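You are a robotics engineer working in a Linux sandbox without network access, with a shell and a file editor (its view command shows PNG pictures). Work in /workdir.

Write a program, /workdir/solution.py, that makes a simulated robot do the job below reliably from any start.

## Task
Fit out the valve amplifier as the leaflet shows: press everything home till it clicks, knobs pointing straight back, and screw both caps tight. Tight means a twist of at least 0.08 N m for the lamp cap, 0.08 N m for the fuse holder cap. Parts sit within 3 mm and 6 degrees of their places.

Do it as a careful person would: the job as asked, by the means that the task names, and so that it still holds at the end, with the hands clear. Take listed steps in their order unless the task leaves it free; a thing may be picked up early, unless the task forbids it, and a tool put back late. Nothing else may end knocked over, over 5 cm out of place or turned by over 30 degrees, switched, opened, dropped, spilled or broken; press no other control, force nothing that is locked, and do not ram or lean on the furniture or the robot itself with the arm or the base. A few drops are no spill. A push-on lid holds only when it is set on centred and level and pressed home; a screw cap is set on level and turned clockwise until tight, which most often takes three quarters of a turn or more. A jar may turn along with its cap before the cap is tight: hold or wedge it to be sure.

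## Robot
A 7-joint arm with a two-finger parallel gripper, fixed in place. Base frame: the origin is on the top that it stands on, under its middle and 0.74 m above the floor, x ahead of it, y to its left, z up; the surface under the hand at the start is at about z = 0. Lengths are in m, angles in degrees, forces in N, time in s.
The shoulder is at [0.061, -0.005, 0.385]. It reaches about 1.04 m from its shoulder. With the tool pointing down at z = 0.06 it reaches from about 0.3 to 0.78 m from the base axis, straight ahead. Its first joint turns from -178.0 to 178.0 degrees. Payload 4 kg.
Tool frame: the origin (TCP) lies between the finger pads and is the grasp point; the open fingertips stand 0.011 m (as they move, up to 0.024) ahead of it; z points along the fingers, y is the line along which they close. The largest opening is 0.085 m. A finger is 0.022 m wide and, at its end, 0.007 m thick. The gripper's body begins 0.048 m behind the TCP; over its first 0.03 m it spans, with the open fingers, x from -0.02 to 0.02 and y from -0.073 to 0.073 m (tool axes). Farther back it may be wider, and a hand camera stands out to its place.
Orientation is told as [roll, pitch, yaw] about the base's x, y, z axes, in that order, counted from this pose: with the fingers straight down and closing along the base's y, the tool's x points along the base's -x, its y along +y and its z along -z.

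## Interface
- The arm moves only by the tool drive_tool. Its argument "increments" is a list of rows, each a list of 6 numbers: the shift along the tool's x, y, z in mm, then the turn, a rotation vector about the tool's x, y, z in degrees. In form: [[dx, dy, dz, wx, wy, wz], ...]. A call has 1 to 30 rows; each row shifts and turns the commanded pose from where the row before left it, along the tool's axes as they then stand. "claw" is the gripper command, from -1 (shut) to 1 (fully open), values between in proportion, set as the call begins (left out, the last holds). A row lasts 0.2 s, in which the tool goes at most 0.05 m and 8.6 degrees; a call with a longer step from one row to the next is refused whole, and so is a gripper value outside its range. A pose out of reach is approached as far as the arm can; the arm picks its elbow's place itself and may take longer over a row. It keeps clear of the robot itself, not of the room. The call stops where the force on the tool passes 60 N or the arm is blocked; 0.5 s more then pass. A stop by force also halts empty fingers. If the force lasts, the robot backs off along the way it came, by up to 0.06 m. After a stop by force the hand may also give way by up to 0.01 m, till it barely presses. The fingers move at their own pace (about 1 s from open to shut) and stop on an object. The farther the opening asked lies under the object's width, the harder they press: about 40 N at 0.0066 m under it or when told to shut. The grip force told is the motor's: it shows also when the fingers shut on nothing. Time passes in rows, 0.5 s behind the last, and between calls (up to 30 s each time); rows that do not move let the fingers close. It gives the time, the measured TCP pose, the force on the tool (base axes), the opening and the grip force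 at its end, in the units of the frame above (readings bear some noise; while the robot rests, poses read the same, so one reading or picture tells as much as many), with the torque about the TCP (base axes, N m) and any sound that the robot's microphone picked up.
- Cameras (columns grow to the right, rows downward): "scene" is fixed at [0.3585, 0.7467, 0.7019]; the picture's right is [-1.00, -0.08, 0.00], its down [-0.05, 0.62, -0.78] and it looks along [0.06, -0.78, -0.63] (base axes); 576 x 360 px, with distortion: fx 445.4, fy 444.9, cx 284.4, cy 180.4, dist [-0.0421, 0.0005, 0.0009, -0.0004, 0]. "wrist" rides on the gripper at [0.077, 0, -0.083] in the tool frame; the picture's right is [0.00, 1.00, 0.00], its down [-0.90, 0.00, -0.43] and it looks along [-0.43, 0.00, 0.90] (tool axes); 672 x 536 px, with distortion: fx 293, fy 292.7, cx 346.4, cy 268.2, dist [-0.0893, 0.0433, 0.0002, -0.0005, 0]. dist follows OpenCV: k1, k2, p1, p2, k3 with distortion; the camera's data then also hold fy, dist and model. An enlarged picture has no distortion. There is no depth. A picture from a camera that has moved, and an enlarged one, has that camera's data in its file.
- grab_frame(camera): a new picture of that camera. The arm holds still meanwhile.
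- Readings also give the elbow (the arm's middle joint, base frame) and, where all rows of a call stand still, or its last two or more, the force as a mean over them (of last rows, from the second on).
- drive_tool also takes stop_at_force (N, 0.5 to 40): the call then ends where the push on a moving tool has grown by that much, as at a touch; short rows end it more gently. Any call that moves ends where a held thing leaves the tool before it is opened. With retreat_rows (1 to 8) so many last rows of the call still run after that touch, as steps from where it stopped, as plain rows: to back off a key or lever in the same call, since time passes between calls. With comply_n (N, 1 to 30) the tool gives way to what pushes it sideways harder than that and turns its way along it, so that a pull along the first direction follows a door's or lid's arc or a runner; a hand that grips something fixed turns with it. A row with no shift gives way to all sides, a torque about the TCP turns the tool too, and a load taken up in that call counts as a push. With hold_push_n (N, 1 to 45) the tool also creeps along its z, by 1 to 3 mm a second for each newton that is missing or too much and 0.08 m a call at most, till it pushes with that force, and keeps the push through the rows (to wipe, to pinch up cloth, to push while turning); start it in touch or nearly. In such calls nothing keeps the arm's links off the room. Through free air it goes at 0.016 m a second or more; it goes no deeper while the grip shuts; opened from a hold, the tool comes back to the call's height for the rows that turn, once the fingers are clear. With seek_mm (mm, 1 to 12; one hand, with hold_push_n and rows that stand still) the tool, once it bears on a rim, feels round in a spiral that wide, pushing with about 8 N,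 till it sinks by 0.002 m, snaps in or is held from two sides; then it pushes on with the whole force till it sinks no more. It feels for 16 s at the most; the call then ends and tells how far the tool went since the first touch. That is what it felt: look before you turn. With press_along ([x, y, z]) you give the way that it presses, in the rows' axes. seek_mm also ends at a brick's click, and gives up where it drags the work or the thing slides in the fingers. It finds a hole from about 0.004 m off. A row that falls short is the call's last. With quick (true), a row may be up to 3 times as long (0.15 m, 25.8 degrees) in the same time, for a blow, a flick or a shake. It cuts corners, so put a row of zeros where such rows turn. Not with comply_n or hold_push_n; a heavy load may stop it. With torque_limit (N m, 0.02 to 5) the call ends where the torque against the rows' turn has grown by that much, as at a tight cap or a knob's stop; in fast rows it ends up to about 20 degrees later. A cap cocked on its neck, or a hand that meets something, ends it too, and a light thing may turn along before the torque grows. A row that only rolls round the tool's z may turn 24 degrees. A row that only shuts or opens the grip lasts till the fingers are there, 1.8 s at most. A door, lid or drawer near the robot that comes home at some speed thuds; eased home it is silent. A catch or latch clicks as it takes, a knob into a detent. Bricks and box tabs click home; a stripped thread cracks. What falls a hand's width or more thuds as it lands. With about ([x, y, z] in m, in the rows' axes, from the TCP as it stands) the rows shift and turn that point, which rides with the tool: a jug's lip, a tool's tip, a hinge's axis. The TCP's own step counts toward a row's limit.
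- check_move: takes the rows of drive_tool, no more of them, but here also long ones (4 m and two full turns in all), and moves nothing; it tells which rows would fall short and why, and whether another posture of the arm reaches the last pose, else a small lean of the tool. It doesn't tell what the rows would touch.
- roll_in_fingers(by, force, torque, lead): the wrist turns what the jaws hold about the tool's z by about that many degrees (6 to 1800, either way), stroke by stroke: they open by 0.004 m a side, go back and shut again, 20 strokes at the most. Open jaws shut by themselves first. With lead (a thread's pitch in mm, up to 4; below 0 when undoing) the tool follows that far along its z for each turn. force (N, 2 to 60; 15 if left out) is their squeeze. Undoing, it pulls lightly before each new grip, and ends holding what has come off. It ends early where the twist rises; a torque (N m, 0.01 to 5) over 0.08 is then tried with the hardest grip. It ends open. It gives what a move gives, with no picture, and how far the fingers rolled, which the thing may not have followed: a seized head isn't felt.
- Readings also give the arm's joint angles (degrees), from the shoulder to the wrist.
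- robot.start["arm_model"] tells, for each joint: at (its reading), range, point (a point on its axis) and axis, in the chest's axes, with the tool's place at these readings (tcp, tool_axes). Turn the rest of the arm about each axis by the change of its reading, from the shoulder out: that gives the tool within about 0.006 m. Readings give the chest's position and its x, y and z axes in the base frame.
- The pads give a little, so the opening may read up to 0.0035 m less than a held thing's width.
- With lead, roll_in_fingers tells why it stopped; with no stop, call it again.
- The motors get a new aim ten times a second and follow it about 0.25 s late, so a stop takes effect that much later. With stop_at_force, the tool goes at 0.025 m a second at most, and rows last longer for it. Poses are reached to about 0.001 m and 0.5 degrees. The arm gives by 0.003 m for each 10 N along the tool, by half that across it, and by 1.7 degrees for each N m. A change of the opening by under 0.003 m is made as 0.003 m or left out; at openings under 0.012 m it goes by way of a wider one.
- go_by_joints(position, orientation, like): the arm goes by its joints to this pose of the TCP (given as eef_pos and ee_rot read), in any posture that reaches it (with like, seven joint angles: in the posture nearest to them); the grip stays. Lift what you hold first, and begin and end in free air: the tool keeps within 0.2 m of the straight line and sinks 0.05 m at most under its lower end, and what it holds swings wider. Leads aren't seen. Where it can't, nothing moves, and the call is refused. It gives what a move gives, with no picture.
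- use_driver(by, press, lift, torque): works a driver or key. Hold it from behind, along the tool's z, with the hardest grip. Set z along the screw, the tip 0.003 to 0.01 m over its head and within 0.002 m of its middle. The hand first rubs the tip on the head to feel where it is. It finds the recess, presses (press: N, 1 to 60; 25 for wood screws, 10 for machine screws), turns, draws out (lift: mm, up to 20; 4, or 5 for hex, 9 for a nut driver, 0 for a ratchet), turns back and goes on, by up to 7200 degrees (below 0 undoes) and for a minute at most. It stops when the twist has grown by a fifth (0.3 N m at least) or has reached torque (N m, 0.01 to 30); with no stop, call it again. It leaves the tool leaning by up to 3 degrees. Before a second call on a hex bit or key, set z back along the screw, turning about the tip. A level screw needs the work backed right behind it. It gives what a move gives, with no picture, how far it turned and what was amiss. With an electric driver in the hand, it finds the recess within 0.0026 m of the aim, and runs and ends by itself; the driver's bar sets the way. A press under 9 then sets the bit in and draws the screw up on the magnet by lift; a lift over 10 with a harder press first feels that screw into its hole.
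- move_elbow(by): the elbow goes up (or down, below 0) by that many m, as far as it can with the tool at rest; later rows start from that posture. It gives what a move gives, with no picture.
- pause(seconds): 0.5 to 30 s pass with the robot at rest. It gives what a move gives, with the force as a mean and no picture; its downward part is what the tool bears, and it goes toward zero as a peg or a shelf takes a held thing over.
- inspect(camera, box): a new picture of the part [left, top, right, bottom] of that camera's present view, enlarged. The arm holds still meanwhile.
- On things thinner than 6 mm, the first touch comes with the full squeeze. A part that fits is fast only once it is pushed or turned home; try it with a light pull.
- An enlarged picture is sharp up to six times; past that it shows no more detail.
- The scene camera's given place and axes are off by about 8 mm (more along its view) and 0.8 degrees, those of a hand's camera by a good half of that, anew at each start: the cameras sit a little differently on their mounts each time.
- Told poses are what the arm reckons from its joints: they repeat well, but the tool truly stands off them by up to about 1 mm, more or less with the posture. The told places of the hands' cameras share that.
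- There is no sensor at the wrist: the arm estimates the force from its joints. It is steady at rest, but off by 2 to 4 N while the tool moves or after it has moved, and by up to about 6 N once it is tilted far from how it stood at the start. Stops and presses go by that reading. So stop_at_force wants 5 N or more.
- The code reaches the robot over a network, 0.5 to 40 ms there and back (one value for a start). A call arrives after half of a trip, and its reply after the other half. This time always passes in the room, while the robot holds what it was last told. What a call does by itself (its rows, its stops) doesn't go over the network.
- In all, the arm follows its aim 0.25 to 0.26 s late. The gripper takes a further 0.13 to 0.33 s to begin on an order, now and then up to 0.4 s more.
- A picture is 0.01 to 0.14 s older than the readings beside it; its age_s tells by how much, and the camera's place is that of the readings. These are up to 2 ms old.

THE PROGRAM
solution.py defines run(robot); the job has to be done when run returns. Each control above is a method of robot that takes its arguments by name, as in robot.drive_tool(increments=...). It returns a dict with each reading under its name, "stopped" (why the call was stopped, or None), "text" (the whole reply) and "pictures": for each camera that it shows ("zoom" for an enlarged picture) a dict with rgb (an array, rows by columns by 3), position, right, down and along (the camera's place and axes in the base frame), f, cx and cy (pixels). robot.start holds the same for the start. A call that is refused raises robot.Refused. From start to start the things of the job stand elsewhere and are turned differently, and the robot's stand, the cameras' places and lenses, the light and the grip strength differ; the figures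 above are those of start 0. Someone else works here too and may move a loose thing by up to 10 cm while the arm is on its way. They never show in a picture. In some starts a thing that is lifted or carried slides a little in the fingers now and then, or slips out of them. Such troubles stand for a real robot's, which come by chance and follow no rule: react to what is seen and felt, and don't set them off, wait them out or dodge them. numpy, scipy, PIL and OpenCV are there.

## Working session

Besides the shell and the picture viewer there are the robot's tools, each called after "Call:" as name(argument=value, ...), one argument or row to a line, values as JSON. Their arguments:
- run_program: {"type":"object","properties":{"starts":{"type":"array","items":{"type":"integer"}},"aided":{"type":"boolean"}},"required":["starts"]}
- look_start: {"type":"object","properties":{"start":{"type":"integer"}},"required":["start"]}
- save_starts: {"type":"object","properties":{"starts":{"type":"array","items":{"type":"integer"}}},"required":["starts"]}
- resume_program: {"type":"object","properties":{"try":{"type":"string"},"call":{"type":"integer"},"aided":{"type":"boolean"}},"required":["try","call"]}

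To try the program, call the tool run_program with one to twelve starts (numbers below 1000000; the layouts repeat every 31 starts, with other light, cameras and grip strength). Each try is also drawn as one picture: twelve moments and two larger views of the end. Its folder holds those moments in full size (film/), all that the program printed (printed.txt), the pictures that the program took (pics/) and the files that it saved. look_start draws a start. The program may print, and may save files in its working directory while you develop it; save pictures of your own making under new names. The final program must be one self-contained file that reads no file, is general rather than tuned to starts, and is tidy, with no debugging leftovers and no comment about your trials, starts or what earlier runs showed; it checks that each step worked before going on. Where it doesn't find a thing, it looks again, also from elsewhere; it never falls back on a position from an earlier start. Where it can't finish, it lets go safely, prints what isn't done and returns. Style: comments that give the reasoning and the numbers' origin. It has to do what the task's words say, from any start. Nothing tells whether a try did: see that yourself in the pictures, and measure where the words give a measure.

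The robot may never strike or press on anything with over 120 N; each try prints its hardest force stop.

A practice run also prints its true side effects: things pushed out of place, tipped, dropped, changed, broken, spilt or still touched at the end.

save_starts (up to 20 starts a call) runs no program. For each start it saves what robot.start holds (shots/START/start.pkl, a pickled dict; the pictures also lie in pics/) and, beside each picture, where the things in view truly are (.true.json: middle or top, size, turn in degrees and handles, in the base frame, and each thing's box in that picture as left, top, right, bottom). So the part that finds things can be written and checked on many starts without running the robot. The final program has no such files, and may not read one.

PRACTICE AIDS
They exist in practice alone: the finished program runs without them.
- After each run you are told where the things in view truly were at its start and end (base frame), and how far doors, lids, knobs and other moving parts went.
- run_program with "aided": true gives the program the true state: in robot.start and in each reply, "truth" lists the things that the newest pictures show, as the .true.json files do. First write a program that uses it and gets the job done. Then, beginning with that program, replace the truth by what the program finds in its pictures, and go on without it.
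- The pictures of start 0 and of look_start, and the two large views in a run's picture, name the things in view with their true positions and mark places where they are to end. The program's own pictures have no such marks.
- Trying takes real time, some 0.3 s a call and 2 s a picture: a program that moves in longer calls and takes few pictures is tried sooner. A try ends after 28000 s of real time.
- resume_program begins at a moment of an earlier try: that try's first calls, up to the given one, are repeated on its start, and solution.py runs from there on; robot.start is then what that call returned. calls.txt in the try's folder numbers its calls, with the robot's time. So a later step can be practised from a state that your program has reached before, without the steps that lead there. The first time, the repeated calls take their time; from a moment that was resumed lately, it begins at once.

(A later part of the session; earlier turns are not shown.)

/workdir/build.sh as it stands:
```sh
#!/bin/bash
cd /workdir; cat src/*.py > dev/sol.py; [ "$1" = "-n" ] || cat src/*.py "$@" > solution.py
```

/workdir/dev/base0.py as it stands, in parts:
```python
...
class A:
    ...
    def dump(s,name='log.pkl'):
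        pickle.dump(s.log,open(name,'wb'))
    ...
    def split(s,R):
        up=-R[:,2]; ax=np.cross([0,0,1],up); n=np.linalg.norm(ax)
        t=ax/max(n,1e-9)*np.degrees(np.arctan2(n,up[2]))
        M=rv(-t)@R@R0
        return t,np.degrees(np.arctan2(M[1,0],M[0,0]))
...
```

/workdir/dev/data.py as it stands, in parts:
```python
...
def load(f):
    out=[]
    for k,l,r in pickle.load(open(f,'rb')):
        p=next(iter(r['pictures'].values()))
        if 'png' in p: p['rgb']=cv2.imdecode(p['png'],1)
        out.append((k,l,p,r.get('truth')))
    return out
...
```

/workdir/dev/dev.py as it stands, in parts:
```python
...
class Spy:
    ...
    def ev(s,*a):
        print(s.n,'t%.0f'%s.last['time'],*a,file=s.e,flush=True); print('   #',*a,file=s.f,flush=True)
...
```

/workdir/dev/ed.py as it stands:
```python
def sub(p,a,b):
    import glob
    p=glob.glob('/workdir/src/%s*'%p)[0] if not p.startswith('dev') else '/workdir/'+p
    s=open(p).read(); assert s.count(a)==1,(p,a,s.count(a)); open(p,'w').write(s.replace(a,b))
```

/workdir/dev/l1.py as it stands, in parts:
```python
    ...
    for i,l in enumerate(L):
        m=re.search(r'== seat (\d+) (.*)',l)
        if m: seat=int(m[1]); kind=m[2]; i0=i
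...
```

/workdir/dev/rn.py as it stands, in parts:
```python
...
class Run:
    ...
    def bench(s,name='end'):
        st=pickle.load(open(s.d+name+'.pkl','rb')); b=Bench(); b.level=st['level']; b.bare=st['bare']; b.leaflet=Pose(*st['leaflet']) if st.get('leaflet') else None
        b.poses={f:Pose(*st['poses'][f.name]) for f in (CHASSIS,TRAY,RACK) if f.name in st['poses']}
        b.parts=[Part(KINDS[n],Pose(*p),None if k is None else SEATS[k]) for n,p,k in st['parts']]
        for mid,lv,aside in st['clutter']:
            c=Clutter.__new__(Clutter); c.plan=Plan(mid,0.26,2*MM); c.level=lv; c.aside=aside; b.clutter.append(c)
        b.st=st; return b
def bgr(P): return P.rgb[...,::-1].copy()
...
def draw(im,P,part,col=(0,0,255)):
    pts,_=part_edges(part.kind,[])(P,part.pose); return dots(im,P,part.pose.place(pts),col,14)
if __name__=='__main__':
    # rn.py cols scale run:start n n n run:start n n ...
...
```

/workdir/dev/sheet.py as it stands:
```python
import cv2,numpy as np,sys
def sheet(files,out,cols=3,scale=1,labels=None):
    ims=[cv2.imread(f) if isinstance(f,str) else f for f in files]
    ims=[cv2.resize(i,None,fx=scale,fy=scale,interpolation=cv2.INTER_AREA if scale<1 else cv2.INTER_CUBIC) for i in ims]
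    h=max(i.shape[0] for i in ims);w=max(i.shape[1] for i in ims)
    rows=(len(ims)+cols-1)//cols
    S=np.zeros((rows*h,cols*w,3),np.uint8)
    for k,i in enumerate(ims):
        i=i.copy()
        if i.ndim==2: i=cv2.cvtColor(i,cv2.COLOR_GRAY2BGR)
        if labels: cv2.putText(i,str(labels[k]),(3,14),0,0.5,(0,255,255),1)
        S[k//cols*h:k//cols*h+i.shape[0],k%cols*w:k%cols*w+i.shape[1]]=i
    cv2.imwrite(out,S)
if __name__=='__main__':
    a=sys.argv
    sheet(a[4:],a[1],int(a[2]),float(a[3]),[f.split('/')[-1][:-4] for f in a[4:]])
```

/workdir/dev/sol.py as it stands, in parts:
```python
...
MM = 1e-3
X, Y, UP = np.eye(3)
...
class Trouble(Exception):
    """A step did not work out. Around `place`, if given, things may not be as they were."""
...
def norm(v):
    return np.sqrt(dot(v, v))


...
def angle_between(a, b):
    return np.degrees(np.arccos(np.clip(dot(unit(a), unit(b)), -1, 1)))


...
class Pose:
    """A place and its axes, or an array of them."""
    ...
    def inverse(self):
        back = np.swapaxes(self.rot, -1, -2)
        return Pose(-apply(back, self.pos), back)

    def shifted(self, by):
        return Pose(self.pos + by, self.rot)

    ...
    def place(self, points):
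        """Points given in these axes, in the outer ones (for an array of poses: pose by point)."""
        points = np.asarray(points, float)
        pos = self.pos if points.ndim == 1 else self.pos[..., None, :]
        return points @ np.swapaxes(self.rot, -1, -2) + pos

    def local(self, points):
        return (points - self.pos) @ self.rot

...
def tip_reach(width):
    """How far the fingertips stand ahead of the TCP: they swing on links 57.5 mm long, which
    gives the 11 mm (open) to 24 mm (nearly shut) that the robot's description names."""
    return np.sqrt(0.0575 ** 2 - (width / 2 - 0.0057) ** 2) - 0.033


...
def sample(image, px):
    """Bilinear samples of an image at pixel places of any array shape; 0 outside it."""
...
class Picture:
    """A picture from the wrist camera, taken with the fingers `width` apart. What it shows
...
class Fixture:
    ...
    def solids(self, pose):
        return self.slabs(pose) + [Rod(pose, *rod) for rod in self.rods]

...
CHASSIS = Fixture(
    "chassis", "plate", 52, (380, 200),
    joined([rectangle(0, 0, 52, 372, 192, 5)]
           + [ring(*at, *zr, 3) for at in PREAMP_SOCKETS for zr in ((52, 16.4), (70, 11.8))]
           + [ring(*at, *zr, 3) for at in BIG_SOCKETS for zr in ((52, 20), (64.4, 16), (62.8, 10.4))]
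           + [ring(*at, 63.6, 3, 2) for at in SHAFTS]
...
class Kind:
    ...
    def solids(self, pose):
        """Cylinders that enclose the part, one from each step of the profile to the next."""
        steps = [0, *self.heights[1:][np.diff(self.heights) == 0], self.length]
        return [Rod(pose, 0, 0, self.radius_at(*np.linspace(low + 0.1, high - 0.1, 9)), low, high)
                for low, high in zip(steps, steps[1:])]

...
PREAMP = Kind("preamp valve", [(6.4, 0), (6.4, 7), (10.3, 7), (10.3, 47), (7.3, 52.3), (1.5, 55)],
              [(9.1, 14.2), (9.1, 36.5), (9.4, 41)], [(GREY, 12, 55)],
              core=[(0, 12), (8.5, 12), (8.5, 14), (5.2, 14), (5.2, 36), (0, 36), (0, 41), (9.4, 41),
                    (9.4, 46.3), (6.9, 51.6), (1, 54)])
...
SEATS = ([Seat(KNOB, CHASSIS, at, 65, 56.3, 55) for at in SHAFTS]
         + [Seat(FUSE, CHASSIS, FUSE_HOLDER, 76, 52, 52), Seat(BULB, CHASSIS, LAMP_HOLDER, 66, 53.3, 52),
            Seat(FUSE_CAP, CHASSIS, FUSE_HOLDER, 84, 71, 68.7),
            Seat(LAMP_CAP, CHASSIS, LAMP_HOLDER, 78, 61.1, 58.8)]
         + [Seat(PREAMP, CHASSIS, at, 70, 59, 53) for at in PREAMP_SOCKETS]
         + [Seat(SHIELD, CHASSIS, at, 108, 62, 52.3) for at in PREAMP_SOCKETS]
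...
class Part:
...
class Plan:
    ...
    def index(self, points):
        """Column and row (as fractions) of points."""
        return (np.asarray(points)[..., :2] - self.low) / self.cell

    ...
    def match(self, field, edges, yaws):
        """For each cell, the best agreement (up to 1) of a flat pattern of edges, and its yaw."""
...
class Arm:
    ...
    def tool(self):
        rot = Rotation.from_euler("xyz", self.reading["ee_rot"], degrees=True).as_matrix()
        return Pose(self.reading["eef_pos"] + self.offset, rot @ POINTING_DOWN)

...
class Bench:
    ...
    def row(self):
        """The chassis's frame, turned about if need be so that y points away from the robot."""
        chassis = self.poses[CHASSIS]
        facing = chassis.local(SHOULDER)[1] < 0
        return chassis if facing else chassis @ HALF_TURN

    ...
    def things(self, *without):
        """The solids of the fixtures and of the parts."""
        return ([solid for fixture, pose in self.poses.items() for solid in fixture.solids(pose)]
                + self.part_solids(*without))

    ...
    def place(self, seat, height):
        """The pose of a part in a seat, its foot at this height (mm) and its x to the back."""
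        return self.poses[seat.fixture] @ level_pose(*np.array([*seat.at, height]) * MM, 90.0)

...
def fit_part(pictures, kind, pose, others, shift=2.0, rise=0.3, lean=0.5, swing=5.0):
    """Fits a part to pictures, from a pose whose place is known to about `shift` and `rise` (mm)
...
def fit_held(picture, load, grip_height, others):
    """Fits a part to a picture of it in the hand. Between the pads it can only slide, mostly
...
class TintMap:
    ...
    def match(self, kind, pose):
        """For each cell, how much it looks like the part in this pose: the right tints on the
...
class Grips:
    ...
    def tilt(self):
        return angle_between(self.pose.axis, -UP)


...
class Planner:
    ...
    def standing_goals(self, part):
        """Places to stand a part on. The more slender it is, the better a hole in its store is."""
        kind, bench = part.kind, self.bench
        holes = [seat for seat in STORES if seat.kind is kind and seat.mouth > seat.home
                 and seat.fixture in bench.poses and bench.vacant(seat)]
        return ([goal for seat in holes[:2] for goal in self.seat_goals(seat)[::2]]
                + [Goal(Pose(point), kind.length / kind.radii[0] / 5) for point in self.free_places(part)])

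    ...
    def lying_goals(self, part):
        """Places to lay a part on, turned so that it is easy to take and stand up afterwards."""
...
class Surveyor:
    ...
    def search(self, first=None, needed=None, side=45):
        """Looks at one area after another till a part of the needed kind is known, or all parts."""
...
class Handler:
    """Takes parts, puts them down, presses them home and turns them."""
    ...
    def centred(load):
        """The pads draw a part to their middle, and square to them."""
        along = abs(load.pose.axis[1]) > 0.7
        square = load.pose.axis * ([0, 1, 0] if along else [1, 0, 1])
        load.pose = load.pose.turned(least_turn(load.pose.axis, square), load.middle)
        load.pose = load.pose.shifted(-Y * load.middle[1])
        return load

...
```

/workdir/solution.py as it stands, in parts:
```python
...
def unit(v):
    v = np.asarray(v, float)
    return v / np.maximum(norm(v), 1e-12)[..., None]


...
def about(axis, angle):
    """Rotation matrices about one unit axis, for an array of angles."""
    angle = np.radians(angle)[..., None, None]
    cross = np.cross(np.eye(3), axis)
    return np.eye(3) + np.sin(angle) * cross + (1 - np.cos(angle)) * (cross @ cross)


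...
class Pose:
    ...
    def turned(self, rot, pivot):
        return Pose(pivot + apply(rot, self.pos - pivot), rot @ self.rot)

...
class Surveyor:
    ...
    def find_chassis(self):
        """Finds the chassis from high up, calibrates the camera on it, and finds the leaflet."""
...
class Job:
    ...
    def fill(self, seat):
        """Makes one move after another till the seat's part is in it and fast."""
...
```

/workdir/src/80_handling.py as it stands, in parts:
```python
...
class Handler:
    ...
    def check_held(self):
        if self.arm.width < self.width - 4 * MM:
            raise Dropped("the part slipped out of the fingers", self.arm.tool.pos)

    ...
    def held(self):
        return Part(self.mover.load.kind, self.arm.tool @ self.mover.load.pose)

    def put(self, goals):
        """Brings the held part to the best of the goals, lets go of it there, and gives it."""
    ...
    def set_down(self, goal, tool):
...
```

```bash
cd /workdir/dev; grep -n "seat 12" -A22 ../runs/037_start177/ev.txt | cut -c1-150; cat > e2.py <<'E'
from rn import *
R=Run('37:177'); b=R.bench('end')
def pic(n,w):
    f='../runs/036_start177/pics/%s.png'%n
    d=json.load(open(f[:-3]+'json')); d['rgb']=cv2.imread(f)[...,::-1]
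    return Picture(d,R.cal,w,0.5*MM)
P=pic('656_zoom',0.0204); seat=SEATS[12]
print('tool',P.tool.pos*1e3,angle_between(P.tool.axis,-UP))
res=[]
for dx,dy,dz in itertools.product((-6,0,6),(-6,0,6),(-8,0,8)):
    pose=b.place(seat,84).shifted(np.array([dx,dy,dz])*MM)
    S=fit_part([P],PREAMP,pose,[],shift=2,rise=3,lean=5); res.append(S)
res.sort(key=lambda s:-s.certainty); ims=[]
for S in res[:3]:
    L=P.tool.inverse()@S.part.pose
    print('%.2f %.2f'%(S.edges,S.tints),(L.pos*1e3).round(1),(L.place([0,0,.055])*1e3).round(1),'tip',tip_reach(.0204)*1e3, angle_between(S.part.pose.axis,UP))
    ims.append(draw(bgr(P),P,S.part,(0,255,0)))
L=P.tool.inverse()@b.place(seat,84); print('nominal',(L.pos*1e3).round(1),(L.place([0,0,.055])*1e3).round(1))
ims[2]=draw(bgr(P),P,Part(PREAMP,b.place(seat,84)))
sheet(ims,'../view/a.png',3,0.66)
E
python3 e2.py
```

```text
129:550 t869 == seat 12 preamp valve
130-550 t869 PLAN preamp valve (190 542 10) LY105/89 c7.5 END a90 h28 tilt8 -> lay cpu2
131-554 t876  glance preamp valve 64/89 d (-0.3 0.6 0.1) a0.6 z9.9   
132-557 t880  sound dz0.0 tool0.8
133-558 t881  grip w55.7/55.0 f42 off (-0.4 -0.8 -1.0)
134-566 t892  glance preamp valve 64/73 d (3.4 2.3 0.5) a8.2 z10.6   
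135-566 t892 PLAN preamp valve (90 360 10) LY128/91 c3.9 a45 h38 tilt46 -> seat cpu0
136-570 t899  glance preamp valve 58/37 d (-0.9 -0.7 -0.1) a0.6 z10.5   
137-573 t903  sound dz0.0 tool0.1
138-574 t904  grip w20.5/21.0 f43 off (-0.0 0.5 0.1)
139-579 t914  held 73/90 d (-1.4 0.3 0.8) a1.2  TAKEN 
140-580 t914  refit s0.73 (-0.1 -0.0 0.0) -0.11
141-586 t922  inserted foot (-0.4 -0.1 53.3) clicks 1
142-588 t925 == seat 13 shield
143-588 t925 PLAN shield (346 -166 38) up0 c0.2 a0 h24 tilt0 -> seat cpu0
144-594 t938  glance shield 77/64 d (0.1 0.3 -0.1) a0.2 z7.0   
145-598 t943  grip w28.8/29.0 f43 off (-0.4 0.3 0.3)
146-602 t950  held 78/42 d (-0.7 -0.8 -0.7) a0.1  TAKEN 
147-603 t950  refit s0.67 (0.5 0.2 0.0) 0.12
148-607 t962 STOP stopped in row 2: it sank and bears again, or is held from two sides; the commanded pose is now the measured o
149-610 t966  inserted foot (-0.5 0.1 51.1) clicks 0
150-613 t969  glance shield 83/89 d (-0.9 -0.7 -0.8) a0.1 z51.4   
151-625 t988  top press True
tool [296.10332549 203.82894882 139.22796065] 45.35907034109283
0.76 0.91 [-27.2   0.5  50.4] [14.  -0.5 14. ] tip 24.323642591866054 3.3416949160652525
0.71 0.91 [-25.4   1.1  49.6] [15.1 -0.7 12.4] tip 24.323642591866054 2.909915715987394
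0.69 0.92 [-22.6  -0.1  55.6] [12.3 -0.4 13.1] tip 24.323642591866054 6.004023194593619
nominal [-26.1   0.   52.5] [13.1  0.2 13.8]
```

View /workdir/view/a.png

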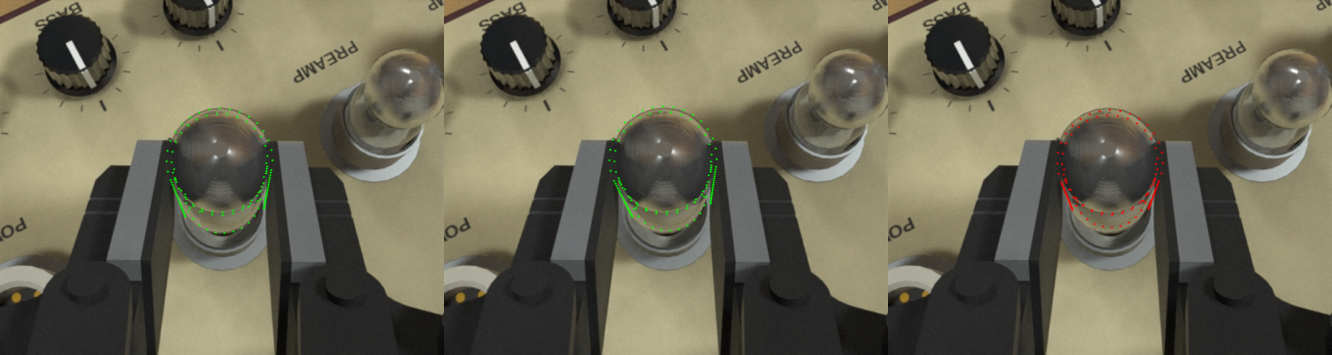

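```bash
cd /workdir; python3 - <<'E'
import glob,re,numpy as np,collections
T=collections.defaultdict(list)
for f in sorted(glob.glob('runs/0[23][0-9]_start*/ev.txt')):
    if f[5:8] in('028','035') or int(f[5:8])<26 or 'start68' in f: continue
    plan=''
    for l in open(f):
        if ' PLAN ' in l: plan=l.split('PLAN')[1].strip()
        m=re.match(r'(\d+) t\d+  inserted foot \((\S+) (\S+) (\S+)\) clicks (\d)',l)
        p=re.match(r'(.*?) \(.*\) (\S+) c\S+ a(\d+) h(-?\d+) tilt(\d+) -> seat',plan)
        if m and p and p[1] in('preamp valve','power valve','rectifier','shield','knob'):
            T[(p[1],int(p[3]),int(p[4]))].append((float(m[4]),int(m[5]),np.hypot(float(m[2]),float(m[3]))))
for k in sorted(T):
    a=np.array(T[k])
    if k[0]!='knob': print(k,len(a),'clicks %.2f'%a[:,1].mean(),'foot %.1f..%.1f'%(a[:,0].min(),a[:,0].max()),'aside max %.1f'%a[:,2].max())
E
```

```text
('power valve', 0, 40) 45 clicks 1.00 foot 51.8..54.5 aside max 1.0
('power valve', 0, 41) 7 clicks 1.00 foot 53.5..54.7 aside max 0.4
('power valve', 8, 40) 36 clicks 1.00 foot 52.4..54.6 aside max 1.0
('power valve', 8, 41) 21 clicks 1.00 foot 52.8..53.8 aside max 0.8
('power valve', 15, 40) 3 clicks 1.00 foot 53.4..53.7 aside max 0.6
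('power valve', 15, 41) 4 clicks 1.00 foot 53.4..53.8 aside max 0.4
('power valve', 37, 46) 2 clicks 1.00 foot 53.5..53.6 aside max 0.4
('preamp valve', 0, 24) 114 clicks 1.00 foot 50.4..54.8 aside max 1.5
('preamp valve', 8, 21) 1 clicks 1.00 foot 53.4..53.4 aside max 0.2
('preamp valve', 8, 24) 1 clicks 1.00 foot 53.4..53.4 aside max 0.1
('preamp valve', 22, 41) 2 clicks 1.00 foot 52.6..53.0 aside max 1.9
('preamp valve', 30, 28) 2 clicks 1.00 foot 52.7..52.8 aside max 0.6
('preamp valve', 30, 34) 2 clicks 1.00 foot 52.3..52.5 aside max 0.3
('preamp valve', 37, 27) 3 clicks 1.00 foot 52.6..54.1 aside max 2.3
('preamp valve', 37, 28) 2 clicks 1.00 foot 53.0..53.1 aside max 0.8
('preamp valve', 37, 31) 18 clicks 1.00 foot 52.1..53.5 aside max 1.5
('preamp valve', 37, 38) 3 clicks 1.00 foot 52.2..53.0 aside max 0.9
('preamp valve', 37, 41) 2 clicks 1.00 foot 52.8..53.2 aside max 1.2
('preamp valve', 45, 31) 5 clicks 1.00 foot 52.6..53.7 aside max 0.9
('preamp valve', 45, 34) 4 clicks 1.00 foot 52.1..54.5 aside max 0.6
('preamp valve', 45, 38) 14 clicks 1.00 foot 50.3..53.5 aside max 1.4
('preamp valve', 45, 41) 1 clicks 1.00 foot 54.3..54.3 aside max 0.1
('preamp valve', 52, 31) 3 clicks 1.00 foot 52.6..53.3 aside max 0.4
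('preamp valve', 60, 34) 2 clicks 1.00 foot 52.7..54.3 aside max 0.7
('preamp valve', 60, 41) 1 clicks 1.00 foot 53.8..53.8 aside max 1.4
('rectifier', 0, 40) 1 clicks 1.00 foot 53.9..53.9 aside max 1.0
('rectifier', 8, 40) 26 clicks 1.00 foot 52.1..54.3 aside max 1.0
('rectifier', 15, 40) 29 clicks 1.00 foot 52.6..54.7 aside max 1.0
('rectifier', 37, 45) 2 clicks 1.00 foot 52.9..53.2 aside max 1.9
('rectifier', 37, 46) 1 clicks 0.00 foot 63.0..63.0 aside max 2.9
('rectifier', 45, 23) 1 clicks 1.00 foot 52.1..52.1 aside max 1.5
('shield', 0, 24) 74 clicks 0.49 foot 46.9..53.8 aside max 2.0
('shield', 8, 24) 7 clicks 0.57 foot 51.1..53.6 aside max 0.9
('shield', 15, 24) 2 clicks 1.00 foot 51.7..51.9 aside max 0.4
('shield', 22, 24) 3 clicks 0.33 foot 49.6..52.1 aside max 0.5
('shield', 30, 24) 3 clicks 0.67 foot 52.0..53.3 aside max 1.2
('shield', 37, 24) 3 clicks 0.67 foot 52.0..52.2 aside max 1.5
('shield', 37, 28) 7 clicks 0.43 foot 52.0..53.6 aside max 2.6
('shield', 37, 32) 24 clicks 0.62 foot 51.4..53.6 aside max 2.2
('shield', 37, 44) 1 clicks 0.00 foot 54.3..54.3 aside max 0.2
('shield', 45, 24) 1 clicks 0.00 foot 53.2..53.2 aside max 0.7
('shield', 45, 28) 7 clicks 0.57 foot 49.6..52.5 aside max 2.0
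('shield', 45, 32) 4 clicks 0.75 foot 51.5..53.3 aside max 1.5
('shield', 45, 36) 2 clicks 0.50 foot 52.1..54.0 aside max 1.3
('shield', 45, 40) 7 clicks 0.86 foot 49.9..52.0 aside max 2.6
('shield', 45, 44) 5 clicks 0.60 foot 51.1..52.8 aside max 1.7
('shield', 52, 24) 1 clicks 1.00 foot 52.0..52.0 aside max 0.8
('shield', 52, 36) 4 clicks 0.50 foot 50.5..53.1 aside max 1.7
('shield', 52, 40) 1 clicks 1.00 foot 52.4..52.4 aside max 0.8
('shield', 60, 16) 1 clicks 0.00 foot 53.3..53.3 aside max 1.5
('shield', 60, 32) 2 clicks 0.50 foot 52.0..52.8 aside max 0.5
('shield', 60, 36) 1 clicks 0.00 foot 51.5..51.5 aside max 1.3
('shield', 60, 44) 5 clicks 1.00 foot 51.1..52.5 aside max 2.5
('shield', 68, 32) 7 clicks 0.57 foot 50.1..53.9 aside max 2.1
('shield', 68, 40) 2 clicks 0.50 foot 52.0..55.6 aside max 1.6
('shield', 68, 44) 5 clicks 0.80 foot 52.3..54.2 aside max 2.8
```

```bash
cd /workdir/dev; cat > e3.py <<'E'
from rn import *
import re,random
def cases(runs):
  for f in sorted(sum([glob.glob('/workdir/runs/%s_start*/ev.txt'%r) for r in runs],[])):
    name='%d:%s'%(int(f.split('runs/')[1][:3]),f.split('start')[1].split('/')[0]); R=Run(name); b=R.bench('end'); plan=None
    for l in open(f):
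        if m:=re.search(r'== seat (\d+)',l): k=int(m[1])
        if ' PLAN ' in l: plan=l.split('PLAN')[1].strip()
        if (m:=re.match(r'(\d+) t\d+  held (\d+)/(\d+)',l)) and plan and '-> seat' in plan:
            n=int(m[1]); seat=SEATS[k]; p=plan; plan=None
            if n in R.files: yield name,R,b,k,n,p
def setup(R,b,k,n):
    seat=SEATS[k]; P=R.pic(n,0.5*MM); width=R.st['widths'][n]
    load=Handler.centred(Part(seat.kind,P.tool.inverse()@b.place(seat,seat.mouth+14)))
    others=CHASSIS.solids(b.poses[CHASSIS])+[s for p in b.parts if p.seat and SEATS.index(p.seat)<k for s in p.kind.solids(p.pose)]
    h=np.clip(load.pose.local(UP*(tip_reach(width)-5*MM))[2],0,load.kind.length*MM)
    return P,load,h,others
if __name__=='__main__':
    C=list(cases(['033','034','037'])); print(len(C)); random.seed(1); rg=np.random.default_rng(0)
    by=collections.defaultdict(list)
    for c in C: by[(SEATS[c[3]].kind.name,' LY' in c[5])].append(c)
    for key in by:
        out=[]
        for name,R,b,k,n,plan in random.sample(by[key],min(12,len(by[key]))):
            P,load,h,others=setup(R,b,k,n); S0=fit_held(P,load,h,others); row=[S0.certainty]
            for d in (0,4,7,10):
                a=rg.uniform(0,360); off=np.array([np.cos(np.radians(a)),0,np.sin(np.radians(a))])*d*MM
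                L=Part(load.kind,(P.tool.inverse()@S0.part.pose).shifted(off)); S=fit_held(P,L,h,others)
                row+=[norm(S.part.pose.pos-S0.part.pose.pos)/MM,S.certainty]
            out.append(row)
        out=np.array(out)
        print(key,len(out),'c0 %.2f/%.2f'%(out[:,0].min(),np.median(out[:,0])),' | '.join('ok %d maxbad %.2f'%((out[:,j]<1.5).sum(),out[out[:,j]>=1.5,j+1].max(initial=0)) for j in(1,3,5,7)),flush=True)
E
time python3 e3.py
```

```text
452
('knob', False) 12 c0 0.54/0.77 ok 12 maxbad 0.00 | ok 1 maxbad 0.86 | ok 1 maxbad 0.92 | ok 0 maxbad 0.85
('fuse', False) 12 c0 0.55/0.65 ok 12 maxbad 0.00 | ok 3 maxbad 0.70 | ok 0 maxbad 0.76 | ok 0 maxbad 0.64
('bulb', True) 12 c0 0.00/0.77 ok 12 maxbad 0.00 | ok 2 maxbad 0.93 | ok 0 maxbad 0.94 | ok 0 maxbad 0.94
('fuse cap', False) 12 c0 0.66/0.75 ok 12 maxbad 0.00 | ok 5 maxbad 0.83 | ok 0 maxbad 0.88 | ok 0 maxbad 0.84
('lamp cap', False) 12 c0 0.59/0.78 ok 12 maxbad 0.00 | ok 5 maxbad 0.82 | ok 2 maxbad 0.75 | ok 0 maxbad 0.65
('preamp valve', False) 12 c0 0.53/0.63 ok 12 maxbad 0.00 | ok 5 maxbad 0.69 | ok 2 maxbad 0.71 | ok 0 maxbad 0.58
('preamp valve', True) 12 c0 0.52/0.68 ok 12 maxbad 0.00 | ok 3 maxbad 0.76 | ok 1 maxbad 0.90 | ok 0 maxbad 0.77
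('shield', True) 12 c0 0.55/0.81 ok 12 maxbad 0.00 | ok 10 maxbad 0.85 | ok 2 maxbad 0.83 | ok 1 maxbad 0.68
('power valve', False) 12 c0 0.60/0.69 ok 12 maxbad 0.00 | ok 4 maxbad 0.74 | ok 2 maxbad 0.70 | ok 0 maxbad 0.62
('rectifier', False) 12 c0 0.48/0.63 ok 12 maxbad 0.00 | ok 5 maxbad 0.67 | ok 4 maxbad 0.66 | ok 0 maxbad 0.59
('shield', False) 12 c0 0.62/0.67 ok 12 maxbad 0.00 | ok 8 maxbad 0.75 | ok 2 maxbad 0.70 | ok 0 maxbad 0.70
('bulb', False) 4 c0 0.79/0.90 ok 4 maxbad 0.00 | ok 0 maxbad 0.92 | ok 0 maxbad 0.78 | ok 0 maxbad 0.90
('power valve', True) 2 c0 0.50/0.51 ok 2 maxbad 0.00 | ok 1 maxbad 0.50 | ok 0 maxbad 0.48 | ok 0 maxbad 0.42
('rectifier', True) 2 c0 0.51/0.56 ok 2 maxbad 0.00 | ok 0 maxbad 0.61 | ok 0 maxbad 0.43 | ok 0 maxbad 0.30
('lamp cap', True) 1 c0 0.68/0.68 ok 1 maxbad 0.00 | ok 0 maxbad 0.67 | ok 1 maxbad 0.00 | ok 0 maxbad 0.16
real	0m18.971s
user	0m32.282s
sys	0m0.485s
```

```bash
cd /workdir/dev; cat > e4.py <<'E'
from e3 import *
C=list(cases(['033','034','037'])); random.seed(2)
by=collections.defaultdict(list)
for c in C: by[(SEATS[c[3]].kind.name,' LY' in c[5])].append(c)
res={}
for key in by:
    out=[]
    for name,R,b,k,n,plan in random.sample(by[key],min(25,len(by[key]))):
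        P,load,h,others=setup(R,b,k,n); S0=fit_held(P,load,h,others); T=P.tool.inverse()@S0.part.pose; row=[]
        for d in range(-16,17,2):   # start this far toward the top of the true place
            S=fit_held(P,Part(load.kind,T.shifted(T.axis*d*MM)),h,others)
            e=S0.part.pose.local(S.part.pose.pos)/MM
            row.append([e[2],np.hypot(e[0],e[1]),S.edges,S.tints,S.certainty])
        out.append(row)
    res[key]=out=np.array(out)
    print(key,len(out)); print('  ok  ',((abs(out[...,0])<3)&(out[...,1]<1.5)).sum(0)); print('  dz  ',np.median(out[...,0],0).round().astype(int)); print('  side',np.median(out[...,1],0).round().astype(int)); print('  cert',(np.median(out[...,4],0)*100).round().astype(int),flush=True)
pickle.dump(res,open('e4.pkl','wb'))
E
time python3 e4.py
```

```text
('knob', False) 25
  ok   [ 0  0  0  5 22 24 25 25 25 25 25 25 24 12  4  0  0]
  dz   [-16 -16 -15 -14  -1  -1   0   0   0   0   0   0   0   3   6  18  19]
  side [0 0 0 1 1 1 1 0 0 0 0 0 0 1 1 1 0]
  cert [25 23 21 25 79 78 78 78 77 78 78 78 70 42 43 31 27]
('fuse', False) 24
  ok   [ 0  0  0  0  2  8 22 23 24 24 12  2  2  0  0  0  0]
  dz   [-18 -14 -11  -7  -7  -6   0   0   0   0   0   7   7   7   9  15  18]
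  side [1 1 1 1 1 1 1 1 0 0 1 1 1 1 0 1 1]
  cert [38 38 36 45 49 53 66 66 65 65 62 60 60 52 48 46 47]
('bulb', True) 20
  ok   [ 0  0  0  0  4 17 18 20 20 20 19 18 11  0  0  0  0]
  dz   [-14 -14 -12 -12 -11   0   0   0   0   0   0   0   0  13  14  14  14]
  side [0 0 0 0 0 0 0 0 0 0 0 0 0 0 0 0 0]
  cert [24 22 23 23 24 79 79 79 79 79 79 78 68 40 43 42 42]
('fuse cap', False) 24
  ok   [ 0  0  0  2 14 16 21 24 24 24 24 24 22  9  0  0  0]
  dz   [-19 -16 -11  -4  -1  -1   0   0   0   0   0   0   0  14  17  17  17]
  side [0 0 0 0 1 1 1 0 0 0 0 0 0 1 1 0 0]
  cert [26 20 19 30 77 75 76 78 77 74 75 76 74 73 85 84 83]
('lamp cap', False) 23
  ok   [ 0  0  0  2 20 23 23 23 23 23 23 23 21  1  0  0  0]
  dz   [-13 -12 -11  -8   0   0   0   0   0   0   0   0   0  10  11  18  22]
  side [0 0 0 0 0 0 0 0 0 0 1 1 1 0 0 0 1]
  cert [14 15 14 15 74 76 77 77 78 77 78 77 72 19 16 19 56]
('preamp valve', False) 25
  ok   [ 0  0  6 13 23 24 25 25 25 25 25 25 25  6  0  0  0]
  dz   [-17 -16  -3  -2  -1  -1   0   0   0   0   1   1   1   7  11  12  16]
  side [1 1 1 1 1 1 0 0 0 0 0 0 0 1 1 0 1]
  cert [32 31 45 59 63 63 68 68 68 68 67 66 66 34 28 26 27]
('preamp valve', True) 25
  ok   [ 0  0  0  1  7 20 24 23 22 23 24 21  7  3  2  1  0]
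  dz   [-16 -15  -8  -5  -5   0   0   0   0   0   0   1   6  10  13  14  17]
  side [1 1 1 1 1 0 0 0 0 0 0 0 1 1 1 1 1]
  cert [30 30 35 40 62 71 70 70 70 71 72 72 60 36 37 37 41]
('shield', True) 25
  ok   [ 0  1  3  9 18 24 25 25 25 25 24 24 21  4  4  1  0]
  dz   [-16 -14 -11  -6  -2   0   0   0   0   0   0   0   0   9  11  13  16]
  side [1 1 1 1 1 0 0 0 0 0 0 0 0 0 0 0 0]
  cert [31 31 31 39 48 80 80 80 80 82 80 80 72 43 44 40 36]
('power valve', False) 25
  ok   [ 0  0  0 20 25 25 25 25 25 25 25 25 23 10  1  0  0]
  dz   [-16 -15 -14  -1  -1   0   0   0   0   0   0   0   1   5  13  15  18]
  side [2 2 1 1 0 0 0 0 0 0 0 0 0 1 4 1 1]
  cert [30 29 30 64 67 69 70 69 70 70 69 70 62 35 25 28 28]
('rectifier', False) 21
  ok   [ 0  0  0  2 19 21 21 21 21 21 21 21 14  7  1  0  0]
  dz   [-19 -18 -12  -8  -1   0   0   0   0   0   0   1   2   4  11  12  13]
  side [1 1 1 1 0 0 0 0 0 0 0 0 1 1 1 1 1]
  cert [25 25 28 32 57 61 61 61 63 62 63 62 47 39 31 28 26]
('shield', False) 25
  ok   [ 0  0  0  0 22 25 25 25 25 25 25 25 20  7  1  0  0]
  dz   [-17  -9  -8  -7  -1  -1   0   0   0   0   0   0   1   6  11  13  15]
  side [1 1 1 1 1 0 0 0 0 0 0 0 0 1 1 1 1]
  cert [24 28 30 31 67 68 68 68 68 68 68 68 62 32 26 24 23]
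('bulb', False) 4
  ok   [0 0 0 0 0 4 4 4 4 4 4 4 0 0 0 0 0]
  dz   [-16 -14 -12 -11  -7   0   0   0   0   0   0   0  12  12  12  13  13]
  side [1 0 1 1 0 0 0 0 0 0 0 0 2 2 2 1 1]
  cert [24 24 27 27 34 87 87 87 87 87 87 88 44 45 45 44 42]
('power valve', True) 2
  ok   [0 0 0 0 0 0 1 2 2 2 1 2 2 0 0 0 0]
  dz   [-20 -14  -7  -7  -4  -1   0   0   0   0   0   0   1   8  12  20  20]
  side [1 1 1 1 2 3 2 0 0 0 1 0 0 0 1 3 1]
  cert [20 26 31 31 38 48 51 49 50 50 51 52 47 24 24 23 23]
('rectifier', True) 2
  ok   [0 0 0 0 1 2 2 2 2 1 2 2 0 0 0 0 0]
  dz   [-18 -14  -8  -7  -3   0   0   0   0   0   0   0   3   9  15  15  18]
  side [1 3 2 2 0 1 1 1 1 2 1 1 4 3 1 1 1]
  cert [22 25 30 30 44 57 57 55 55 54 58 55 33 29 27 22 20]
('lamp cap', True) 1
  ok   [0 0 0 0 0 1 1 1 1 1 1 1 0 0 0 0 0]
  dz   [-14 -14  -8  -5  -9   0   0   0   0   0   0   0   8   8  15  15  15]
  side [0 0 0 0 0 0 0 0 0 0 0 0 0 0 1 1 1]
  cert [12 12 15 19 12 68 68 68 68 68 68 68 15 15 39 38 38]
real	1m13.179s
user	2m14.991s
sys	0m0.594s
```

```bash
cd /workdir; grep -n -B7 -A3 "60 N\|passed" runs/037_start179/log.txt | cut -d: -f2- | cut -c1-210 | sed 's/^[0-9]*-//' | head -24; awk '$1>=585 && $1<=725' runs/037_start176/ev.txt | cut -c1-130 | grep -v refit
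```

```text
684 drive incre=3 stop_=7.0 t 1092.8 [284.5, 266.0, 155.8] [0, 0, 0] F [-1.8, 0.2, -0.1] Tz -0.02 w 0.0 30 q [45, 30, -6, 124, 7, 26, 124]  
685 drive incre=2 stop_=7.0 t 1093.8 [285.7, 265.7, 149.3] [0, 0, 0] F [-0.3, 0.2, 1.5] Tz 0.07 w 0.0 30 q [45, 32, -6, 124, 7, 25, 124]  
686 drive incre=2 stop_=7.0 t 1094.7 [285.1, 266.1, 143.3] [0, 0, 0] F [-0.2, 1.2, 0.4] Tz -0.17 w 0.0 30 q [46, 32, -5, 124, 8, 24, 122]  
 the force on the tool changed by as much as was aske
688 drive incre=4 hold_=20 t 1097.6 [285.3, 267.0, 139.0] [0, 0, 0] F [-2.0, -0.5, 20.2] Tz -0.06 w 0.0 37 q [45, 33, -6, 124, 8, 22, 122]  
689 drive incre=4 hold_=26 t 1098.9 [285.7, 267.5, 138.7] [0, 0, 0] F [-2.6, 0.9, 27.7] Tz 0.01 w 0.0 37 q [45, 33, -6, 125, 8, 22, 123]  
690 drive incre=4 hold_=32 t 1100.2 [285.9, 269.2, 138.2] [1, 0, 0] F [-3.3, 0.9, 30.5] Tz -0.01 w 0.0 37 q [45, 33, -6, 124, 8, 22, 122]  
691 drive incre=4 hold_=38 t 1100.9 [285.9, 269.5, 138.1] [0, 0, 0] F [-1.8, 0.7, 1.9] Tz -0.09 w 0.0 37 q [45, 33, -6, 124, 8, 22, 122] snap stopped in row 2: the force on the tool passed its limit at 60 N (th
   # STOP stopped in row 2: the force on the tool passed its limit at 60 N (the readings are from after the stop); the c
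692 drive incre=3 hold_=3 t 1102.0 [285.9, 269.5, 138.1] [0, 0, 0] F [-1.9, 0.6, 3.0] Tz -0.08 w 0.0 36 q [45, 33, -6, 124, 8, 22, 122]  
693 drive incre=5 t 1103.6 [285.1, 265.1, 183.8] [0, 0, 0] F [-1.4, 1.5, 0.3] Tz -0.19 w 0.0 30 q [43, 26, -8, 123, 7, 31, 123]  
   #  top press True
585 t920  inserted foot (0.5 0.5 53.2) clicks 1
587 t923 == seat 12 preamp valve
587 t923 PLAN preamp valve (194 430 9) LY104/89 c10.8 DRAG (-22.5 39.0 0.0) tilt15 cpu3
591 t931  glance preamp valve 72/79 d (-0.0 -0.3 0.0) a0.4 z9.4   
598 t941  glance preamp valve 26/17 d (-2.3 -3.1 0.0) a6.5 z9.4   FAIL
610 t962  glance3 preamp valve 15/12 d (-7.6 0.7 1.3) a9.4 z9.4   FAIL
610 t962 TROUBLE the preamp valve is not where it should be
629 t980 study (171.4 469.3) missing {'preamp valve': 1}
639 t998 examine preamp valve (169 438 10) LY88/90 80/78 ok 
639 t998 PLAN preamp valve (169 438 10) LY88/90 c4.5 a45 h34 tilt45 -> seat cpu1
644 t1010  glance preamp valve 73/55 d (-0.2 0.4 -0.1) a0.5 z9.9   
647 t1013  sound dz0.0 tool-0.4
648 t1015  grip w20.7/21.0 f35 off (0.0 0.1 0.3)
653 t1024  held 90/88 d (0.5 -0.3 1.4) a0.4  TAKEN 
660 t1031  inserted foot (0.5 -0.0 54.5) clicks 1
662 t1034 == seat 13 shield
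662 t1034 PLAN shield (346 -179 38) up0 c0.2 a0 h24 tilt0 -> seat cpu0
668 t1050  glance shield 87/66 d (-0.3 0.3 -0.1) a0.1 z7.5   
672 t1056  grip w27.6/29.0 f35 off (-0.1 0.0 -0.6)
678 t1068  held 88/39 d (-0.4 -0.5 -0.3) a0.1  TAKEN 
683 t1077 STOP stopped in row 2: it sank and bears again, or is held from two sides; the commanded pose is now the measured o
686 t1081  inserted foot (0.1 0.0 52.6) clicks 0
689 t1084  glance shield 89/92 d (-0.0 -0.4 -1.4) a0.2 z52.4   
701 t1103  top press True
701 t1103 == seat 14 shield
701 t1103 PLAN shield (374 -99 22) LY132/90 c4.9 a68 h32 tilt26 -> seat cpu1
707 t1121  glance shield 91/86 d (-2.1 -2.7 -0.0) a0.3 z22.0   
707 t1121 TROUBLE the shield has shifted
709 t1124 PLAN shield (371 -102 22) LY132/90 c4.1 a90 h36 tilt0 -> lay cpu1
714 t1132  glance shield 74/92 d (-0.0 -0.1 -0.1) a0.2 z21.9   
717 t1136  sound dz0.0 tool-0.1
718 t1137  grip w27.6/29.0 f36 off (0.5 0.4 -0.0)
723 t1149  held 89/52 d (0.6 -1.0 -1.5) a0.4  TAKEN 
```

```bash
cd /workdir/dev; python3 - <<'E'
from ed import sub
sub('80','''        height = load.pose.local(UP * (tip_reach(self.width) - 5 * MM))[2]
        sighting = fit_held(picture, load, np.clip(height, 0, load.kind.length * MM), self.bench.things())
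        part =''','''
        def fit(slide):
            pose = load.pose @ Pose(-UP * slide)
            height = np.clip(pose.local(UP * (tip_reach(self.width) - 5 * MM))[2], 0, load.kind.length * MM)
            return fit_held(picture, Part(load.kind, pose), height, self.bench.things())

        sighting = fit(0)
        # A fit reaches 8 mm along the part. A long one can slide farther and still be held.
        if sighting.certainty < 0.5 and (slid := fit(13 * MM)).certainty > 0.5:
            sighting = slid
        part =''')
sub('80','''    def put(self, goals):
        """Brings the held part to the best of the goals, lets go of it there, and gives it."""''','''    def put(self, goals, wary=True):
        """Brings the held part to the best of the goals, lets go of it there, and gives it.
        Unless wary, an early touch on a free place is put down to a slide in the fingers."""''')
sub('80','''        else:
            self.set_down(goal, tool)
        part = self.held()
''','''        elif self.set_down(goal, tool) > 5 * MM and wary:
            raise Trouble("something is in the way", goal.pose.pos)
        self.check_held()
        part = self.held()
''')
sub('80','''    def set_down(self, goal, tool):
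        arm = self.arm
''','''    def set_down(self, goal, tool):
        """Lowers the held part till it touches. Gives by how much that came too early."""
        arm = self.arm
''')
sub('80','''        if arm.tool.pos[2] > tool.pos[2] + 5 * MM:
            raise Trouble("something is in the way", goal.pose.pos)

''','''        return arm.tool.pos[2] - tool.pos[2]

''')
sub('90','''            held = self.handler.held()
            part = self.handler.put(self.planner.standing_goals(held) + self.planner.lying_goals(held))
''','''            held = self.handler.held()
            goals = self.planner.standing_goals(held) + self.planner.lying_goals(held)
            part = self.handler.put(goals, wary=False)
''')
E
cd ..; sed -n '/def put(self/,/def refit/p' src/80_handling.py
```

```text
    def put(self, goals, wary=True):
        """Brings the held part to the best of the goals, lets go of it there, and gives it.
        Unless wary, an early touch on a free place is put down to a slide in the fingers."""
        arm = self.arm
        goal, tool = self.planner.placing(self.mover.load, self.width, goals)
        clicks = arm.clicks
        if goal.seat:
            self.insert(goal, tool)
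        elif self.set_down(goal, tool) > 5 * MM and wary:
            raise Trouble("something is in the way", goal.pose.pos)
        self.check_held()
        part = self.held()
        if goal.seat:  # it drops in as far as it goes by itself, or stays where it was pushed
            part.clicked = arm.clicks > clicks
            foot = (part.pose.pos[2] - self.bench.level) / MM
            height = goal.seat.home if part.clicked else np.clip(foot + 1, goal.seat.home, goal.seat.snug)
            upright = part.pose.turned(least_turn(part.pose.axis, UP), part.pose.pos)
            part.pose = Pose(self.bench.place(goal.seat, height).pos, upright.rot)
            part.seat = goal.seat if goal.seat.fixture is CHASSIS else None
        self.release(part)
        return part

    def put_down_here(self):
        """As a last resort, lowers the held part onto whatever is below it."""
        arm = self.arm
        arm.glide(arm.tool.shifted(UP * (self.bench.level - arm.tool.pos[2])), 0.005, stop_at_force=TOUCH)
        self.release(self.held())

    def release(self, part):
        arm, tool = self.arm, self.arm.tool
        arm.open_to(self.opening(tool, self.width, None))
        self.mover.load = None
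        self.bench.parts.append(part)
        arm.glide(tool.shifted(self.stand_off(tool, part)), 0.01)
        if part.kind is KNOB or not part.clicked:  # a click tells more than a picture does
            self.surveyor.glance(part, shift=1.5, rise=1 if part.seat else 0.15, lean=2, swing=6)

    def set_down(self, goal, tool):
        """Lowers the held part till it touches. Gives by how much that came too early."""
        arm = self.arm
        self.approach(tool, UP * 0.025)
        self.measure_held()
        tool = self.aim(tool, goal)
        if not arm.glide(tool.shifted(UP * 5 * MM), 0.005, stop_at_force=TOUCH):
            arm.glide(tool.shifted(-UP * 5 * MM), 0.002, stop_at_force=TOUCH)
        return arm.tool.pos[2] - tool.pos[2]

    def refit(self, fixture):
```

```bash
cd /workdir; python3 - <<'E'
import glob,re,numpy as np,collections
T=collections.defaultdict(list)
for f in sorted(glob.glob('runs/03[0-7]_start*/log.txt')):
    w=nom=None
    for l in open(f):
        if m:=re.search(r' w (\S+) \d+ q',l): w=float(m[1])
        if m:=re.search(r'PLAN (.*?) \(',l): kind=m[1]
        if m:=re.search(r'grip w(\S+)/(\S+)',l): nom=float(m[2])
        if 'inserted foot' in l: T[kind].append(w-nom)
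for k,v in T.items(): print(k,len(v),np.sort(v)[:4].round(1),round(max(v),1))
E
sed -n 1,60p dev/x3.py
```

```text
knob 283 [-1.1 -1.1 -1.1 -1.1] 0.7
fuse 46 [-0.1 -0.1 -0.1 -0.1] 0.5
bulb 45 [-0.1 -0.1 -0.1 -0.1] 0.9
fuse cap 47 [-0.7 -0.7 -0.7 -0.7] -0.1
lamp cap 45 [-1.2 -1.2 -1.1 -1. ] -0.1
preamp valve 141 [-0.7 -0.7 -0.7 -0.7] -0.1
shield 138 [-1.5 -1.5 -1.5 -1.5] -0.1
power valve 93 [-1.9 -1.8 -1.8 -1.8] 0.5
rectifier 47 [-1.8 -1.7 -1.1 -1. ] 0.5

# experiment: let go of parts in mid-carry, to exercise the recovery
def experiment(job,R):
    arm,mv=job.arm,job.mover
    rng=np.random.default_rng(int(R.start['pictures']['wrist']['rgb'].sum())%100000)
    todo={2,5,6,7,9,11,14,17}; now=[None]; drive=Mover.drive; lost=[]
    def dropping(s,poses):
        if s.load and now[0] in todo and len(poses)>12:
            todo.discard(now[0]); k=int(rng.uniform(0.35,0.85)*len(poses))
            drive(s,poses[:k]); R.ev('LETGO',s.load.kind.name,mm(job.handler.held().middle))
            try: arm.follow(poses[k:k+2],claw=float(2*(arm.width+0.012)/FULLY_OPEN-1))
            except Dropped: pass
            arm.call('pause',seconds=1.0)
            raise Dropped('the part slipped out of the fingers',arm.tool.pos)
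        drive(s,poses)
    Mover.drive=dropping
    job.surveyor.find_chassis(); job.surveyor.search()
    for k,seat in enumerate(SEATS):
        now[0]=k
        if k in(2,3,4,5,11,12,14,15,17) and False: continue
        try: job.fill(seat); job.done.append(seat)
        except Hopeless as t:
            R.ev('GAVE UP',t); lost.append(k); job.plans=[]
            for step in (job.unload,job.handler.put_down_here):
                if mv.load:
                    with contextlib.suppress(Trouble): step()
    sys.stdout.write('lost %s\n'%lost)
```

```bash
cd /workdir; cat > dev/x4.py <<'E'

# experiment: the part is not where the program believes it is in the fingers
def experiment(job,R):
    arm,mv=job.arm,job.mover
    rng=np.random.default_rng(int(R.start['pictures']['wrist']['rgb'].sum())%100000)
    pick=Handler.pick; count=collections.Counter(); now=[None]; lost=[]
    def sliding(s,transfer):
        pick(s,transfer); load=mv.load
        if count[now[0]]<2 and rng.random()<0.5:
            count[now[0]]+=1
            up=unit((UP@arm.tool.rot)*[1,0,1]); lying=s.held().lying
            most=min(11,0.8*load.kind.radius) if lying else min(16,0.35*load.kind.length)
            d=rng.uniform(0.4,1)*most; a=rng.normal()*4
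            load.pose=load.pose.turned(about(Y,a),UP*0.015).shifted(up*d*MM)
            R.ev('SLIDE',load.kind.name,'lying' if lying else 'up','%.1f %.1f'%(d,a))
    Handler.pick=sliding
    job.surveyor.find_chassis(); job.surveyor.search()
    for k,seat in enumerate(SEATS):
        now[0]=k
        try: job.fill(seat); job.done.append(seat)
        except Hopeless as t:
            R.ev('GAVE UP',t); lost.append(k); job.plans=[]
            for step in (job.unload,job.handler.put_down_here):
                if mv.load:
                    with contextlib.suppress(Trouble): step()
    sys.stdout.write('lost %s\n'%lost)
E
./build.sh dev/dev.py dev/x4.py; python3 -c "import ast;ast.parse(open('solution.py').read())"
```

```text
(no output)
```

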